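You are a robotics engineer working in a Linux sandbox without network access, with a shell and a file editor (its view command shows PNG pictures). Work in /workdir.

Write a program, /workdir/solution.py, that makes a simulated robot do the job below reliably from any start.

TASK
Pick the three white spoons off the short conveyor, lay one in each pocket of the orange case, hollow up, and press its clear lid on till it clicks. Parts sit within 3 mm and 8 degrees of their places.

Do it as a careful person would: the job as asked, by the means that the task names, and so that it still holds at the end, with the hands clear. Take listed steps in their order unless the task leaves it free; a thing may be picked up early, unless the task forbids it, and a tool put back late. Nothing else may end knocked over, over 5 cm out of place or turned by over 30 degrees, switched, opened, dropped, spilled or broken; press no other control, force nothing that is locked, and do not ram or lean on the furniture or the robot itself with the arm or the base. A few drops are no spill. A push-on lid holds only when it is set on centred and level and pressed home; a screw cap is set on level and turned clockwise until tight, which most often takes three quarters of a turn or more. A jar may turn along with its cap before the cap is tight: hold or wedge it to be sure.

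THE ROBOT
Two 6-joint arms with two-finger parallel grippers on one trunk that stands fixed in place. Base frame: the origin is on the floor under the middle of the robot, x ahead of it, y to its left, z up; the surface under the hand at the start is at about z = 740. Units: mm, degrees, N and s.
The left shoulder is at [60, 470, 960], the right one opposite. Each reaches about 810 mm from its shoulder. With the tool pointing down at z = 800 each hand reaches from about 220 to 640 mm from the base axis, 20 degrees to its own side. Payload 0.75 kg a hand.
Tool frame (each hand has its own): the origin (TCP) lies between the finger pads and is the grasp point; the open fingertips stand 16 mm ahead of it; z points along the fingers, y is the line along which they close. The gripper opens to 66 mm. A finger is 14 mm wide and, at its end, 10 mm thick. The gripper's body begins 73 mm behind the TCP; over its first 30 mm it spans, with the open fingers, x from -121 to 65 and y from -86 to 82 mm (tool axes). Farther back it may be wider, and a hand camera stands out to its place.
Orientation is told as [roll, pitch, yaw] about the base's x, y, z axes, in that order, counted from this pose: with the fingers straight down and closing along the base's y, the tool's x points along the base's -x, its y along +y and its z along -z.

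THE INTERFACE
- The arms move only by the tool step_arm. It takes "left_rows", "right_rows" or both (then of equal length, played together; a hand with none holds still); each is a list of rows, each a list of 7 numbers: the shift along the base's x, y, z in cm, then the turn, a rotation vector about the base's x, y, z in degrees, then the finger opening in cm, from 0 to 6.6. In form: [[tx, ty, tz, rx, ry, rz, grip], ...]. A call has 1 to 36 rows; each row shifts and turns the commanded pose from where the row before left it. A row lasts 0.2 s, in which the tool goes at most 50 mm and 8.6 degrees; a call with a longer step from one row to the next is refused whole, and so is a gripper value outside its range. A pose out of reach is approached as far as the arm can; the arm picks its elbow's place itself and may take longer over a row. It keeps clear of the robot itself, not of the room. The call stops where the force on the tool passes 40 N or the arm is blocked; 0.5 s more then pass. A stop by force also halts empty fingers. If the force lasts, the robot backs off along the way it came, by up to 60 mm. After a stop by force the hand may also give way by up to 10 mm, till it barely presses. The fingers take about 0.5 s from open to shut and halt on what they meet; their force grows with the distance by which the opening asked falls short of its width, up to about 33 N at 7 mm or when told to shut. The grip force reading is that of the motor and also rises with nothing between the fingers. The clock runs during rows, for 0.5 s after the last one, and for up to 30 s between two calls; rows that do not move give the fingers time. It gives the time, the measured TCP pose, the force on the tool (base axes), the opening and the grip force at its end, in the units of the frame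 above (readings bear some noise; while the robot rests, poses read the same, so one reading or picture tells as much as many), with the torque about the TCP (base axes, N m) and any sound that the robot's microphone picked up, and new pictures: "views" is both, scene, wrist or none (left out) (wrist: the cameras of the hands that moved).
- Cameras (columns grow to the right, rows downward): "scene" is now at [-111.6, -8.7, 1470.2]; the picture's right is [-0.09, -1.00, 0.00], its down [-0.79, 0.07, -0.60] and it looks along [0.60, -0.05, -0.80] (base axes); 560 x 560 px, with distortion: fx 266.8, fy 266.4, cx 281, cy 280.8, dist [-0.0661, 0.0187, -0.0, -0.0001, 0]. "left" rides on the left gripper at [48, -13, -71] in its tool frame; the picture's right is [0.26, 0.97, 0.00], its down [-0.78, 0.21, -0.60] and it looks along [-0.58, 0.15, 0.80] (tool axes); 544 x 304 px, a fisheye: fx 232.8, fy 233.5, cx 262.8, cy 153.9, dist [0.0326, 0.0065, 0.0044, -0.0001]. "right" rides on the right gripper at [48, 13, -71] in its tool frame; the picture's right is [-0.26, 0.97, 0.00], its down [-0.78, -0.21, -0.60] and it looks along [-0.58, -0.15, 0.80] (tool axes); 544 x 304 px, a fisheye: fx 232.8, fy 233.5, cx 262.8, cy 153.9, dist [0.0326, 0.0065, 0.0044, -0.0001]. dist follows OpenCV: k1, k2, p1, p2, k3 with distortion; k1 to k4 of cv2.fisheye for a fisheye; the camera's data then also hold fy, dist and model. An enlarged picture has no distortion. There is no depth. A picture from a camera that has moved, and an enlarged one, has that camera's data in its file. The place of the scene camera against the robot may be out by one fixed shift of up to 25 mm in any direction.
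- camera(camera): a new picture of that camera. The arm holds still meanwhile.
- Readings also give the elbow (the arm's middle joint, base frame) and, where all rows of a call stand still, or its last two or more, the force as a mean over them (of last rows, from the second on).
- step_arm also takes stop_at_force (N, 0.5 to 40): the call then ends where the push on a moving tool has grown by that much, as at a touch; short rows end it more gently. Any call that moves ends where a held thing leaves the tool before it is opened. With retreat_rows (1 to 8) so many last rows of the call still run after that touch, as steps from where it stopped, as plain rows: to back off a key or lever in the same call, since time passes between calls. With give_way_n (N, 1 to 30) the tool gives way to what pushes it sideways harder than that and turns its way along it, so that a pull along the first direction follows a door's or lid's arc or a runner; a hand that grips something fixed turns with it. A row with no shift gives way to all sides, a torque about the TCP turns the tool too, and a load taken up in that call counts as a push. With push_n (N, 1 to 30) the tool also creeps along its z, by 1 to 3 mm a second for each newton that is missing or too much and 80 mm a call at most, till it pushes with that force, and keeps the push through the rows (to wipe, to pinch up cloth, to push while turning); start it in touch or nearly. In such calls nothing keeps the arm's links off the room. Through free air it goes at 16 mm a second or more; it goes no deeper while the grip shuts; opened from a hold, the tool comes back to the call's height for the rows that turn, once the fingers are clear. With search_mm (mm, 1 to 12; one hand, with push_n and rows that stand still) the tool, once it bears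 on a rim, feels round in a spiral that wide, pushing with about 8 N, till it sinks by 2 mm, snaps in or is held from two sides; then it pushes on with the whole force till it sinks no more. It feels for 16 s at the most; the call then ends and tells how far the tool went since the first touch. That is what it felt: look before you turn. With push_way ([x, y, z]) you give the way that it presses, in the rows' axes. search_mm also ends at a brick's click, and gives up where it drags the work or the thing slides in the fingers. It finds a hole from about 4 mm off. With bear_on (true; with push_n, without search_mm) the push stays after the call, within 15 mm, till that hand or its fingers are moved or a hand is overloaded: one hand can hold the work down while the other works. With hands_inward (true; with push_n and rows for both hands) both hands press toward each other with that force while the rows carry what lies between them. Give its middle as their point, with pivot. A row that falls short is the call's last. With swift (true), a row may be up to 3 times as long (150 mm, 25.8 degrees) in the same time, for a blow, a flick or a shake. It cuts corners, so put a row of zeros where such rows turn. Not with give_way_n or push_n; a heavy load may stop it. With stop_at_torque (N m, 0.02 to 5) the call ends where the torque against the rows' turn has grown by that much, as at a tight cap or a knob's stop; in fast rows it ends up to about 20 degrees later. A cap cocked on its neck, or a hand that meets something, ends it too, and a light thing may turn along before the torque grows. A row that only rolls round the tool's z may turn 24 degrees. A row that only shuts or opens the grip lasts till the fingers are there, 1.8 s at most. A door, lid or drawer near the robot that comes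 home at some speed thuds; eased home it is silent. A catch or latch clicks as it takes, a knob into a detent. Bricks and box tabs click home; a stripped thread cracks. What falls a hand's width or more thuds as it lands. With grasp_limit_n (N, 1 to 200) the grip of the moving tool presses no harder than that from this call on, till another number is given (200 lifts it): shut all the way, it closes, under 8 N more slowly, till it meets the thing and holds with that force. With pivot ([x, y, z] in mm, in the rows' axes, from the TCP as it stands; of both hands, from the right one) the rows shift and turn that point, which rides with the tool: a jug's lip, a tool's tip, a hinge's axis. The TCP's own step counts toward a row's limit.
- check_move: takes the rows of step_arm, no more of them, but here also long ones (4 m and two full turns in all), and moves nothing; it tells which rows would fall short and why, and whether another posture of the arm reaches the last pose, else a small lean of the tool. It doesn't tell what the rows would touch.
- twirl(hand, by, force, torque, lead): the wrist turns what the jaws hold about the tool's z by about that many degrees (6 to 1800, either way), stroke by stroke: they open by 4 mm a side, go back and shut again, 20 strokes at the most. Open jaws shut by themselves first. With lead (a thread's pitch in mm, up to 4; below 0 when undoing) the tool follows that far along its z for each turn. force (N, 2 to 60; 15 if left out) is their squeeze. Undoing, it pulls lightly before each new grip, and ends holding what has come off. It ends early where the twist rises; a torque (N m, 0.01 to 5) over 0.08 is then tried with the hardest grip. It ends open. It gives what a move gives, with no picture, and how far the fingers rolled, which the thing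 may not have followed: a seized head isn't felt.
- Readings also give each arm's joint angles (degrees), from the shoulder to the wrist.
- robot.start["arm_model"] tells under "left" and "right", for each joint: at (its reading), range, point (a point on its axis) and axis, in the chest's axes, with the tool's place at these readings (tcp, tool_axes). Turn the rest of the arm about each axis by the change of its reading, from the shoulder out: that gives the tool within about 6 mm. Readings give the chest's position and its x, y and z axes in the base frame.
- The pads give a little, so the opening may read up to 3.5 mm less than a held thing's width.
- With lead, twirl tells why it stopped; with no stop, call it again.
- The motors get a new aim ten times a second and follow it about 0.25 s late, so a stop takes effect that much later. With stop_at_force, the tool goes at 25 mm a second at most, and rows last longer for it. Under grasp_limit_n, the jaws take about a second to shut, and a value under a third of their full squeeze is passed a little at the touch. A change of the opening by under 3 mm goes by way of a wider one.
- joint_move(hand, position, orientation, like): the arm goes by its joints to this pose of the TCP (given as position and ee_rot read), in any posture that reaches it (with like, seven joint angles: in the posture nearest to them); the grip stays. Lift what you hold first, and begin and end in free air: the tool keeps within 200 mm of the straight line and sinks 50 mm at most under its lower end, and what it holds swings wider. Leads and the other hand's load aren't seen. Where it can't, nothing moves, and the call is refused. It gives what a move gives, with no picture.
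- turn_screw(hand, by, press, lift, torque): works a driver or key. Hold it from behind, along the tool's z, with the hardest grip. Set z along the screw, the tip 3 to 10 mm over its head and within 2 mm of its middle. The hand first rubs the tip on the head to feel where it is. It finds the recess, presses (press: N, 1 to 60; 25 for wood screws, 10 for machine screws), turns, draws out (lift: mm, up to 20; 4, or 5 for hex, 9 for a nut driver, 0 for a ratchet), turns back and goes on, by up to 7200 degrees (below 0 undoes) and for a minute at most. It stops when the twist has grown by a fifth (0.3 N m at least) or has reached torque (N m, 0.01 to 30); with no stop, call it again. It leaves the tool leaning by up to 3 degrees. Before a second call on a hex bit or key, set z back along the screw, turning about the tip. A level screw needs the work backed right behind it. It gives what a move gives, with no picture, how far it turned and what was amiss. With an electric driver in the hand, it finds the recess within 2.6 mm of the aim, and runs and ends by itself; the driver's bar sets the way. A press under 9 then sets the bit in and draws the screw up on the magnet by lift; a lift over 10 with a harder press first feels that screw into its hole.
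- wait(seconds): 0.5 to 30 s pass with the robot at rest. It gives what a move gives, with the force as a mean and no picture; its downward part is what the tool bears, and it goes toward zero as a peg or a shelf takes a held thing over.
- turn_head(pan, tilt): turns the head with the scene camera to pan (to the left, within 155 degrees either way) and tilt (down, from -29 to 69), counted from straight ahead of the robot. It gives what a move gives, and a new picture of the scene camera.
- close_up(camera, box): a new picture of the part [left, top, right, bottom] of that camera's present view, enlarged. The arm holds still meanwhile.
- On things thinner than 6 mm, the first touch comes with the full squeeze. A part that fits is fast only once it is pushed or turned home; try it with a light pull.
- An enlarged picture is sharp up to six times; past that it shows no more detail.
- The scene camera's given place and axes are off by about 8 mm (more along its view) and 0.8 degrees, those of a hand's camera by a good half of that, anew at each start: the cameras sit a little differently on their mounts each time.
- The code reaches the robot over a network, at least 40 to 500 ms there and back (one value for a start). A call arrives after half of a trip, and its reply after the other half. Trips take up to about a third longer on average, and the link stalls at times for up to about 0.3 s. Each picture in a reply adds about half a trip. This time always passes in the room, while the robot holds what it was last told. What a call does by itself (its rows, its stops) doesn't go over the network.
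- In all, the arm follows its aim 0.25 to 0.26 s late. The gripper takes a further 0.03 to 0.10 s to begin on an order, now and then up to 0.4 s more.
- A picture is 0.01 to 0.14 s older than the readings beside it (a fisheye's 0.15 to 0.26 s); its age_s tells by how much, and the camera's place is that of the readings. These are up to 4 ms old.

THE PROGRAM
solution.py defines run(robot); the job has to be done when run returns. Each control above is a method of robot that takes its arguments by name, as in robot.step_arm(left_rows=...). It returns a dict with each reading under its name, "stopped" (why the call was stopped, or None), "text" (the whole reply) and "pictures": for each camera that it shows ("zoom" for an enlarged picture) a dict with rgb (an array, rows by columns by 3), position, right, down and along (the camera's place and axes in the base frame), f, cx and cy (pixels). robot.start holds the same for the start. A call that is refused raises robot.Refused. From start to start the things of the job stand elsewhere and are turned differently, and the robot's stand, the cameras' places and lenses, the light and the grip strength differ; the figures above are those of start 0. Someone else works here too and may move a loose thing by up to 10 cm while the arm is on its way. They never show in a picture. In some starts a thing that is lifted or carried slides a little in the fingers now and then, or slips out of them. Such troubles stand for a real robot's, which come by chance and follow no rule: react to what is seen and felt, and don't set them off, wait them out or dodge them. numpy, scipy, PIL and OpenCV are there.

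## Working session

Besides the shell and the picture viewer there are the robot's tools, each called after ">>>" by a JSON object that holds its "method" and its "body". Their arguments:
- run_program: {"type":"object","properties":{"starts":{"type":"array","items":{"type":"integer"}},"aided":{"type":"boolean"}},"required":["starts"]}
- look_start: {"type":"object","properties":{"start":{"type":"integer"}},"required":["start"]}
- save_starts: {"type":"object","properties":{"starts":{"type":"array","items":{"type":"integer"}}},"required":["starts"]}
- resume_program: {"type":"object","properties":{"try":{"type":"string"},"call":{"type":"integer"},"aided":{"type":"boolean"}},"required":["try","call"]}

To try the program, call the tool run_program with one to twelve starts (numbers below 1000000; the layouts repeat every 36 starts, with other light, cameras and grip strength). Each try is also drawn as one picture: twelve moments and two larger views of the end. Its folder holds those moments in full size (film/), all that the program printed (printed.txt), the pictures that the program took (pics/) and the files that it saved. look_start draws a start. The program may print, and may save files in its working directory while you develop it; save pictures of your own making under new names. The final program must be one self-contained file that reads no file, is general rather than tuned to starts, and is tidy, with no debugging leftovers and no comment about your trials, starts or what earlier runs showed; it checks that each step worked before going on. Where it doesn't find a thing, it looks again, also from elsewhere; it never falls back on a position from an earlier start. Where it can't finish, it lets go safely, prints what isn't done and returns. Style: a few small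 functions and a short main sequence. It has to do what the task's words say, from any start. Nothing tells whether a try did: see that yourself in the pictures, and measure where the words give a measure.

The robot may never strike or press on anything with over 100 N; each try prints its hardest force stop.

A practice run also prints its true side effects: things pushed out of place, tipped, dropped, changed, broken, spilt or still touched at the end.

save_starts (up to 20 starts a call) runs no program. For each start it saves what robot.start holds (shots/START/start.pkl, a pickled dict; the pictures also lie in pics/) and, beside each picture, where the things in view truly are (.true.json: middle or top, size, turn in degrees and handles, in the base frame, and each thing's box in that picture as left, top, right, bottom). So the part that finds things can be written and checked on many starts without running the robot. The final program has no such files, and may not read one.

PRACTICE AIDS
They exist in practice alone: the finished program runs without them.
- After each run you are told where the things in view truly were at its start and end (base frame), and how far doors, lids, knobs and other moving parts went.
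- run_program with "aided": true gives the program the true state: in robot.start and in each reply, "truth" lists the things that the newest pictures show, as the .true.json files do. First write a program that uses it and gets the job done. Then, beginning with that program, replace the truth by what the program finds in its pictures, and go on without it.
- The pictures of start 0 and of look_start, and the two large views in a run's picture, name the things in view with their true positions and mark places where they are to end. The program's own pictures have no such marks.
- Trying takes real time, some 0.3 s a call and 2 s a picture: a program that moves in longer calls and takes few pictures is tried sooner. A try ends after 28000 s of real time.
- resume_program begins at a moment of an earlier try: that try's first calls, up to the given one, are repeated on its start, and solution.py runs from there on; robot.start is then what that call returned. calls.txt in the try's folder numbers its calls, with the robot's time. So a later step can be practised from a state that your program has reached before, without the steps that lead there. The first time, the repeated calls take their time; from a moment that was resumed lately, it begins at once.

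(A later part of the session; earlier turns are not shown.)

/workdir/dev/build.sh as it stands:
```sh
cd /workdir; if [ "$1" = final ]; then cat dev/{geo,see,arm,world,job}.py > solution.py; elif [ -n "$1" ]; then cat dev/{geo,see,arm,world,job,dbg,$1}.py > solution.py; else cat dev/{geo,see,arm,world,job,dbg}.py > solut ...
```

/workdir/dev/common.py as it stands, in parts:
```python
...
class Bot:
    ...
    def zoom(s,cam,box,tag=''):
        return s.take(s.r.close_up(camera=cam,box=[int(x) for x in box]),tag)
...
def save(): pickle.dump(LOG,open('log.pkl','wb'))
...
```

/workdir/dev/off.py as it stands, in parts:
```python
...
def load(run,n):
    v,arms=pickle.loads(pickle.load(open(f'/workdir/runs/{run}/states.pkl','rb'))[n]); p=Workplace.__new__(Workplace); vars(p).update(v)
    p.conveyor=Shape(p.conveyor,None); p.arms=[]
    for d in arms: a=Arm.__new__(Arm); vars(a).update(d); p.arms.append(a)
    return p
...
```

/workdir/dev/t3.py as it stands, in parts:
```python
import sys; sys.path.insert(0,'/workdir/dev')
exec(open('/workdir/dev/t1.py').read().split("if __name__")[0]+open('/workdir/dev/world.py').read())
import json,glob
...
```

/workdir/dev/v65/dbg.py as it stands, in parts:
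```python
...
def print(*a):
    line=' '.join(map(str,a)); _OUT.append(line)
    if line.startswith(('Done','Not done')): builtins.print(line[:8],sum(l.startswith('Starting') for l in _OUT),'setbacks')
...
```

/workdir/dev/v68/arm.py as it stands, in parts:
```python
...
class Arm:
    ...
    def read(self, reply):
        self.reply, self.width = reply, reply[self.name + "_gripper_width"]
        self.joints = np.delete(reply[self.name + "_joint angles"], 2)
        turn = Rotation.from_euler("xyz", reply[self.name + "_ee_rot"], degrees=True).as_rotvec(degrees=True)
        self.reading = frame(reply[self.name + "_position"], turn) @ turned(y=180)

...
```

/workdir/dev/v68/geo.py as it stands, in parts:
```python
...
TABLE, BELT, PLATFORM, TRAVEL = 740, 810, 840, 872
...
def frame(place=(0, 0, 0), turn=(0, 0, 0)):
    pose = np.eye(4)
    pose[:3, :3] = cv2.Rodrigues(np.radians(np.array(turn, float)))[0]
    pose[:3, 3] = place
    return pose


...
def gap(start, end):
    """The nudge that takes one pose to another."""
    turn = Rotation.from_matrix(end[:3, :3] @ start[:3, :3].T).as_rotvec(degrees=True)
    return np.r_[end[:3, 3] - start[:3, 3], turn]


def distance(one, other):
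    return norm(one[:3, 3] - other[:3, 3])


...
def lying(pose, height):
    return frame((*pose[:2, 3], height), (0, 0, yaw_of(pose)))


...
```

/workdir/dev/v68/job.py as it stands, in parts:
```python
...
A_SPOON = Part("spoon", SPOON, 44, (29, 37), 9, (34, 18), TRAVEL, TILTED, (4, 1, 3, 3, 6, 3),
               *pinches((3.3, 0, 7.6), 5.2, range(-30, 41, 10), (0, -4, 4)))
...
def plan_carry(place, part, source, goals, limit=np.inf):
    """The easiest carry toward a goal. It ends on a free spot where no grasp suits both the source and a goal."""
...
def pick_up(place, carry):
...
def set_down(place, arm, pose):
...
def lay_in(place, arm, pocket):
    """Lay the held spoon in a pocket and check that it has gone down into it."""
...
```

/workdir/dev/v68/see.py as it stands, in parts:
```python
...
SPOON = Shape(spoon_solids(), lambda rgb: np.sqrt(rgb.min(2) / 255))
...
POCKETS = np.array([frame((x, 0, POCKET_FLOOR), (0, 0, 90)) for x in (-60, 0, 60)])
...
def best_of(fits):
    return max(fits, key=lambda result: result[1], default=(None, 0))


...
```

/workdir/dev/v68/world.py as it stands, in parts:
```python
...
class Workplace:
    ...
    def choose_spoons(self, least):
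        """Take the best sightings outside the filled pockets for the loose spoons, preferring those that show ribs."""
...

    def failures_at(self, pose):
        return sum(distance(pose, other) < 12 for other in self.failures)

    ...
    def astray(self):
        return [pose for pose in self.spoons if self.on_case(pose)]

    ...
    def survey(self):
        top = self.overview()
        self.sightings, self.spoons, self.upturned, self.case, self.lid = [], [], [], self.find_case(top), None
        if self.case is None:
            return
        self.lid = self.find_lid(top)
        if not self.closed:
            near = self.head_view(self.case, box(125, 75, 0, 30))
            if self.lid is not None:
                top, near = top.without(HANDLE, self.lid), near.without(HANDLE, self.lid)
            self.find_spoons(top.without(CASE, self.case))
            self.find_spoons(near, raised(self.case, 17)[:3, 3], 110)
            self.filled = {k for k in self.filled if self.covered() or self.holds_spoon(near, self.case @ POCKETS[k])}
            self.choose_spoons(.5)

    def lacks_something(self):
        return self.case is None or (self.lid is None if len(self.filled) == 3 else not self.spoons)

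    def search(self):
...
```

```bash
cd /workdir/dev; python3 - <<'E'
s=open('world.py').read()
s=s.replace('''    def failures_at(self, pose):
''','''    def stacked_spoons(self):
        """Spoons seen clearly askew over a filled pocket: they have fallen on the spoon that lies in it."""
        found = []
        for pocket in (self.case @ POCKETS[k] for k in self.filled):
            pose, score = best_of(seen[:2] for seen in self.sightings if seen[2] is SPOON and
                                  distance(seen[0], pocket) < 31)
            if score > .5 and (abs(gap(pocket, pose)[[0, 1, 5]]) > (6, 6, 8)).any():
                found.append(lying(pose, pocket[2, 3] + SPOON_HEIGHT))
        return [pose for pose in found if self.failures_at(pose) < 3]

    def failures_at(self, pose):
''')
s=s.replace('''            self.choose_spoons(.5)

''','''            self.choose_spoons(.5)
            if not self.spoons and len(self.filled) < 3:
                self.spoons = self.stacked_spoons()

''')
open('world.py','w').write(s)
g=open('geo.py').read()
print(g[:1500])
E
cat > stk.py <<'E'
# practice only: resume with two pockets known to be filled
_cal2=calibrate
def calibrate(place):
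    _cal2(place); place.filled={1,2}
E
cd ..; python3 - <<'E'
import json,glob
for f in sorted(glob.glob('runs/068_start190/pics/*zoom.json')):
    d=json.load(open(f))
    if d['f']>1200 and d['position'][2]>1300: print(f[-13:-10],{k:v for k,v in d.items() if k in('time_s','age_s')},end='; ')
E
echo; sed -n 236,300p runs/068_start190/calls.txt | tr '\n' ';'
```

```text
"""Lay the three white spoons from the conveyor in the orange case and press its lid on.

Lengths are in mm, angles in degrees, poses are 4 x 4 matrices in the base frame. A thing's own frame has its
origin under its middle and x along its length (toward the tip, for a spoon).
"""
from collections import namedtuple
from contextlib import suppress
from itertools import islice, product

import cv2
import numpy as np
from numpy.linalg import inv, norm
from scipy.linalg import eigvalsh
from scipy.ndimage import map_coordinates, minimum_filter1d
from scipy.optimize import least_squares
from scipy.signal import fftconvolve
from scipy.spatial.transform import Rotation

TABLE, BELT, PLATFORM, TRAVEL = 740, 810, 840, 872
POCKET_FLOOR, INSERT_TOP, LID_SEAT, LID_TOP, RAIL_LOW, RAIL_GAP = 14, 21, 15, 14, 40, 10
SHOULDER = np.array([60, 470, 960])
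JOINT_LOW = np.array([-165, -90, 30, -150, 15, -165])
JOINT_HIGH = np.array([165, 67, 165, 150, 118, 165])
BACKLASH, SOFTNESS = np.array([.2, .62, .14, 0, .04, .14]), .0205


class Setback(Exception):
    """A step did not work out."""


# ---------------------------------------------------------------- poses

def frame(place=(0, 0, 0), turn=(0, 0, 0)):
    pose = np.eye(4)
    pose[:3, :3] = cv2.Rodrigues(np.radians(np.array(turn, float)))[0]
    pose[:3, 3] = place
    return pose


def turned(x=0, y=0, z=0):
    return frame(turn=(x, y, z))


def raised(pose, height):
    return frame((0, 0, height)) @ pose


def apply(pose, points):
    retu
057 {'age_s': 0.03}; 072 {'age_s': 0.048}; 105 {'age_s': 0.049}; 117 {'age_s': 0.044}; 140 {'age_s': 0.032}; 173 {'age_s': 0.043}; 194 {'age_s': 0.05}; 204 {'age_s': 0.054}; 214 {'age_s': 0.051}; 231 {'age_s': 0.039}; 262 {'age_s': 0.047}; 285 {'age_s': 0.035}; 300 {'age_s': 0.049}; 308 {'age_s': 0.027}; 326 {'age_s': 0.025}; 340 {'age_s': 0.043}; 355 {'age_s': 0.03}; 369 {'age_s': 0.031}; 386 {'age_s': 0.043}; 400 {'age_s': 0.038}; 414 {'age_s': 0.055}; 428 {'age_s': 0.024}; 445 {'age_s': 0.051}; 459 {'age_s': 0.045}; 
236 792.2 s step_arm;237 795.0 s step_arm;238 796.9 s step_arm;239 798.8 s step_arm;240 800.7 s step_arm;241 802.6 s step_arm;242 804.4 s step_arm;243 806.7 s step_arm;244 812.2 s step_arm;245 812.6 s close_up;246 813.2 s close_up;247 815.3 s close_up;248 840.5 s step_arm;249 840.9 s close_up;250 843.5 s step_arm;251 843.9 s close_up;252 845.8 s step_arm;253 847.1 s step_arm;254 849.0 s step_arm;255 851.1 s step_arm;256 853.8 s step_arm;257 855.1 s step_arm;258 861.2 s step_arm;259 861.6 s close_up;260 862.2 s close_up;261 864.2 s close_up;262 888.7 s step_arm;263 889.3 s close_up;264 891.1 s step_arm;265 897.2 s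 step_arm;266 897.6 s close_up;267 898.3 s close_up;268 900.8 s close_up;269 927.6 s step_arm;270 928.0 s close_up;271 930.6 s step_arm;272 931.0 s close_up;273 932.8 s step_arm;274 934.4 s step_arm;275 936.9 s step_arm;276 940.3 s step_arm;277 942.2 s step_arm;278 944.1 s step_arm;279 946.5 s step_arm;280 948.2 s step_arm;281 950.4 s step_arm;282 955.5 s step_arm;283 956.0 s close_up;284 956.5 s close_up;285 959.3 s close_up;286 982.7 s step_arm;287 983.2 s close_up;288 997.3 s step_arm;289 997.8 s close_up;290 1011.0 s step_arm;291 1014.0 s step_arm;292 1014.4 s close_up;293 1025.7 s step_arm;294 1026.1 s close_up;295 1038.9 s step_arm;296 1039.3 s close_up;297 1039.9 s close_up;298 1042.1 s close_up;299 1067.4 s step_arm;300 1067.8 s close_up;
```

```bash
cd /workdir/dev; python3 - <<'E'
g=open('geo.py').read()
g=g.replace("TABLE, BELT, PLATFORM, TRAVEL = 740, 810, 840, 872","TABLE, BELT, PLATFORM, TRAVEL, SPOON_HEIGHT = 740, 810, 840, 872, 8")
open('geo.py','w').write(g)
s=open('world.py').read()
s=s.replace('''            pose, score = best_of(seen[:2] for seen in self.sightings if seen[2] is SPOON and
                                  distance(seen[0], pocket) < 31)
''','''            pose, score = best_of(seen for *seen, shape in self.sightings
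                                  if shape is SPOON and distance(seen[0], pocket) < 31)
''')
open('world.py','w').write(s)
from PIL import Image
W=Image.new('RGB',(1600,400))
for i,n in enumerate((262,285,300,326)): W.paste(Image.open(f'../runs/068_start190/pics/{n}_zoom.png').resize((400,400)),(i*400,0))
W.save('/tmp/a.png')
E
grep -n -A4 "^def distance\|^def gap\|^def lying" geo.py; cd ..; bash dev/build.sh stk
```

```text
59:def gap(start, end):
60-    """The nudge that takes one pose to another."""
61-    turn = Rotation.from_matrix(end[:3, :3] @ start[:3, :3].T).as_rotvec(degrees=True)
62-    return np.r_[end[:3, 3] - start[:3, 3], turn]
63-
--
65:def distance(one, other):
66-    return norm(one[:3, 3] - other[:3, 3])
67-
68-
69-def yaw_of(pose):
--
73:def lying(pose, height):
74-    return frame((*pose[:2, 3], height), (0, 0, yaw_of(pose)))
75-
76-
77-def forward(joints, side):
1243 solution.py
```

View /tmp/a.png

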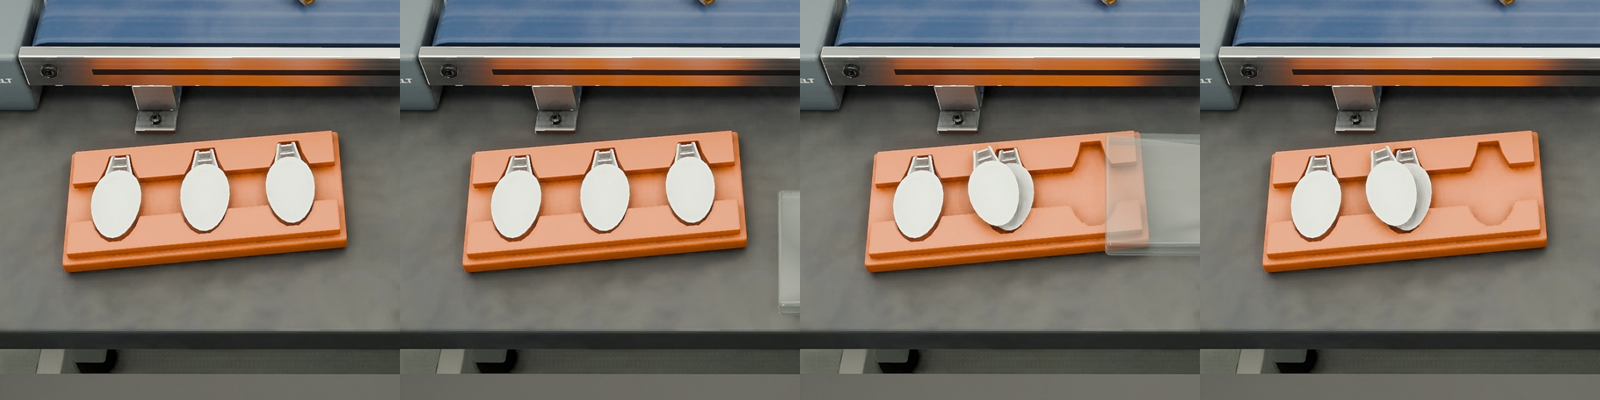

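>>> {"method": "resume_program", "body": {"try": "068_start190", "call": 285, "aided": false}}

```text
start 190: the program crashed; ended at 951 s after 0 calls; force stops 0; side effects: none; picture: runs/069_start190/film.png
truly, at the start (base frame, mm): spoon case middle [360.0, 147.0, 750.0], turned 101.0 degrees; long spoon middle [504.0, 257.0, 814.0], turned -32.0 degrees; long spoon middle [490.0, -14.0, 814.0], turned 168.0 degrees; long spoon middle [510.0, -120.0, 814.0], turned 85.0 degrees; case lid middle [347.0, -103.0, 757.0], turned -103.0 degrees; long scorched spoon middle [505.0, 95.0, 814.0], turned 38.0 degrees
truly, at the end (base frame, mm): spoon case middle [349.0, 149.0, 750.0], turned 96.0 degrees; long spoon middle [344.0, 208.0, 760.0], turned 179.0 degrees; long spoon middle [349.0, 149.0, 758.0], turned -174.0 degrees; long spoon middle [356.0, 93.0, 758.0], turned 179.0 degrees; case lid middle [345.0, -16.0, 769.0], turned -88.0 degrees; door lever middle [672.0, 662.0, 1021.0], turned to -0.0 degrees (shut 0.0, open 40.0); long scorched spoon middle [500.0, -200.0, 814.0], turned -160.0 degrees
truly, parts that move: door lever turns from 0 (shut) to 40 (open) degrees: -0 at the start, -0 to -0 on the way, -0 at the end
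Traceback (most recent call last):
  File "solution.py", line 1237, in run
    try: _run(robot)
         ~~~~^^^^^^^
  File "solution.py", line 1139, in run
    place = Workplace(robot)
  File "solution.py", line 493, in __init__
    self.robot, self.arms = robot, [Arm(robot, "left"), Arm(robot, "right")]
                                    ~~~^^^^^^^^^^^^^^^
  File "solution.py", line 352, in __init__
    self.given_mount = self.mount = inv(self.reading) @ camera_pose(robot.start["pictures"][name])
                                                                    ~~~~~~~~~~~~~~~~~~~~~~~^^^^^^
KeyError: 'left'
```

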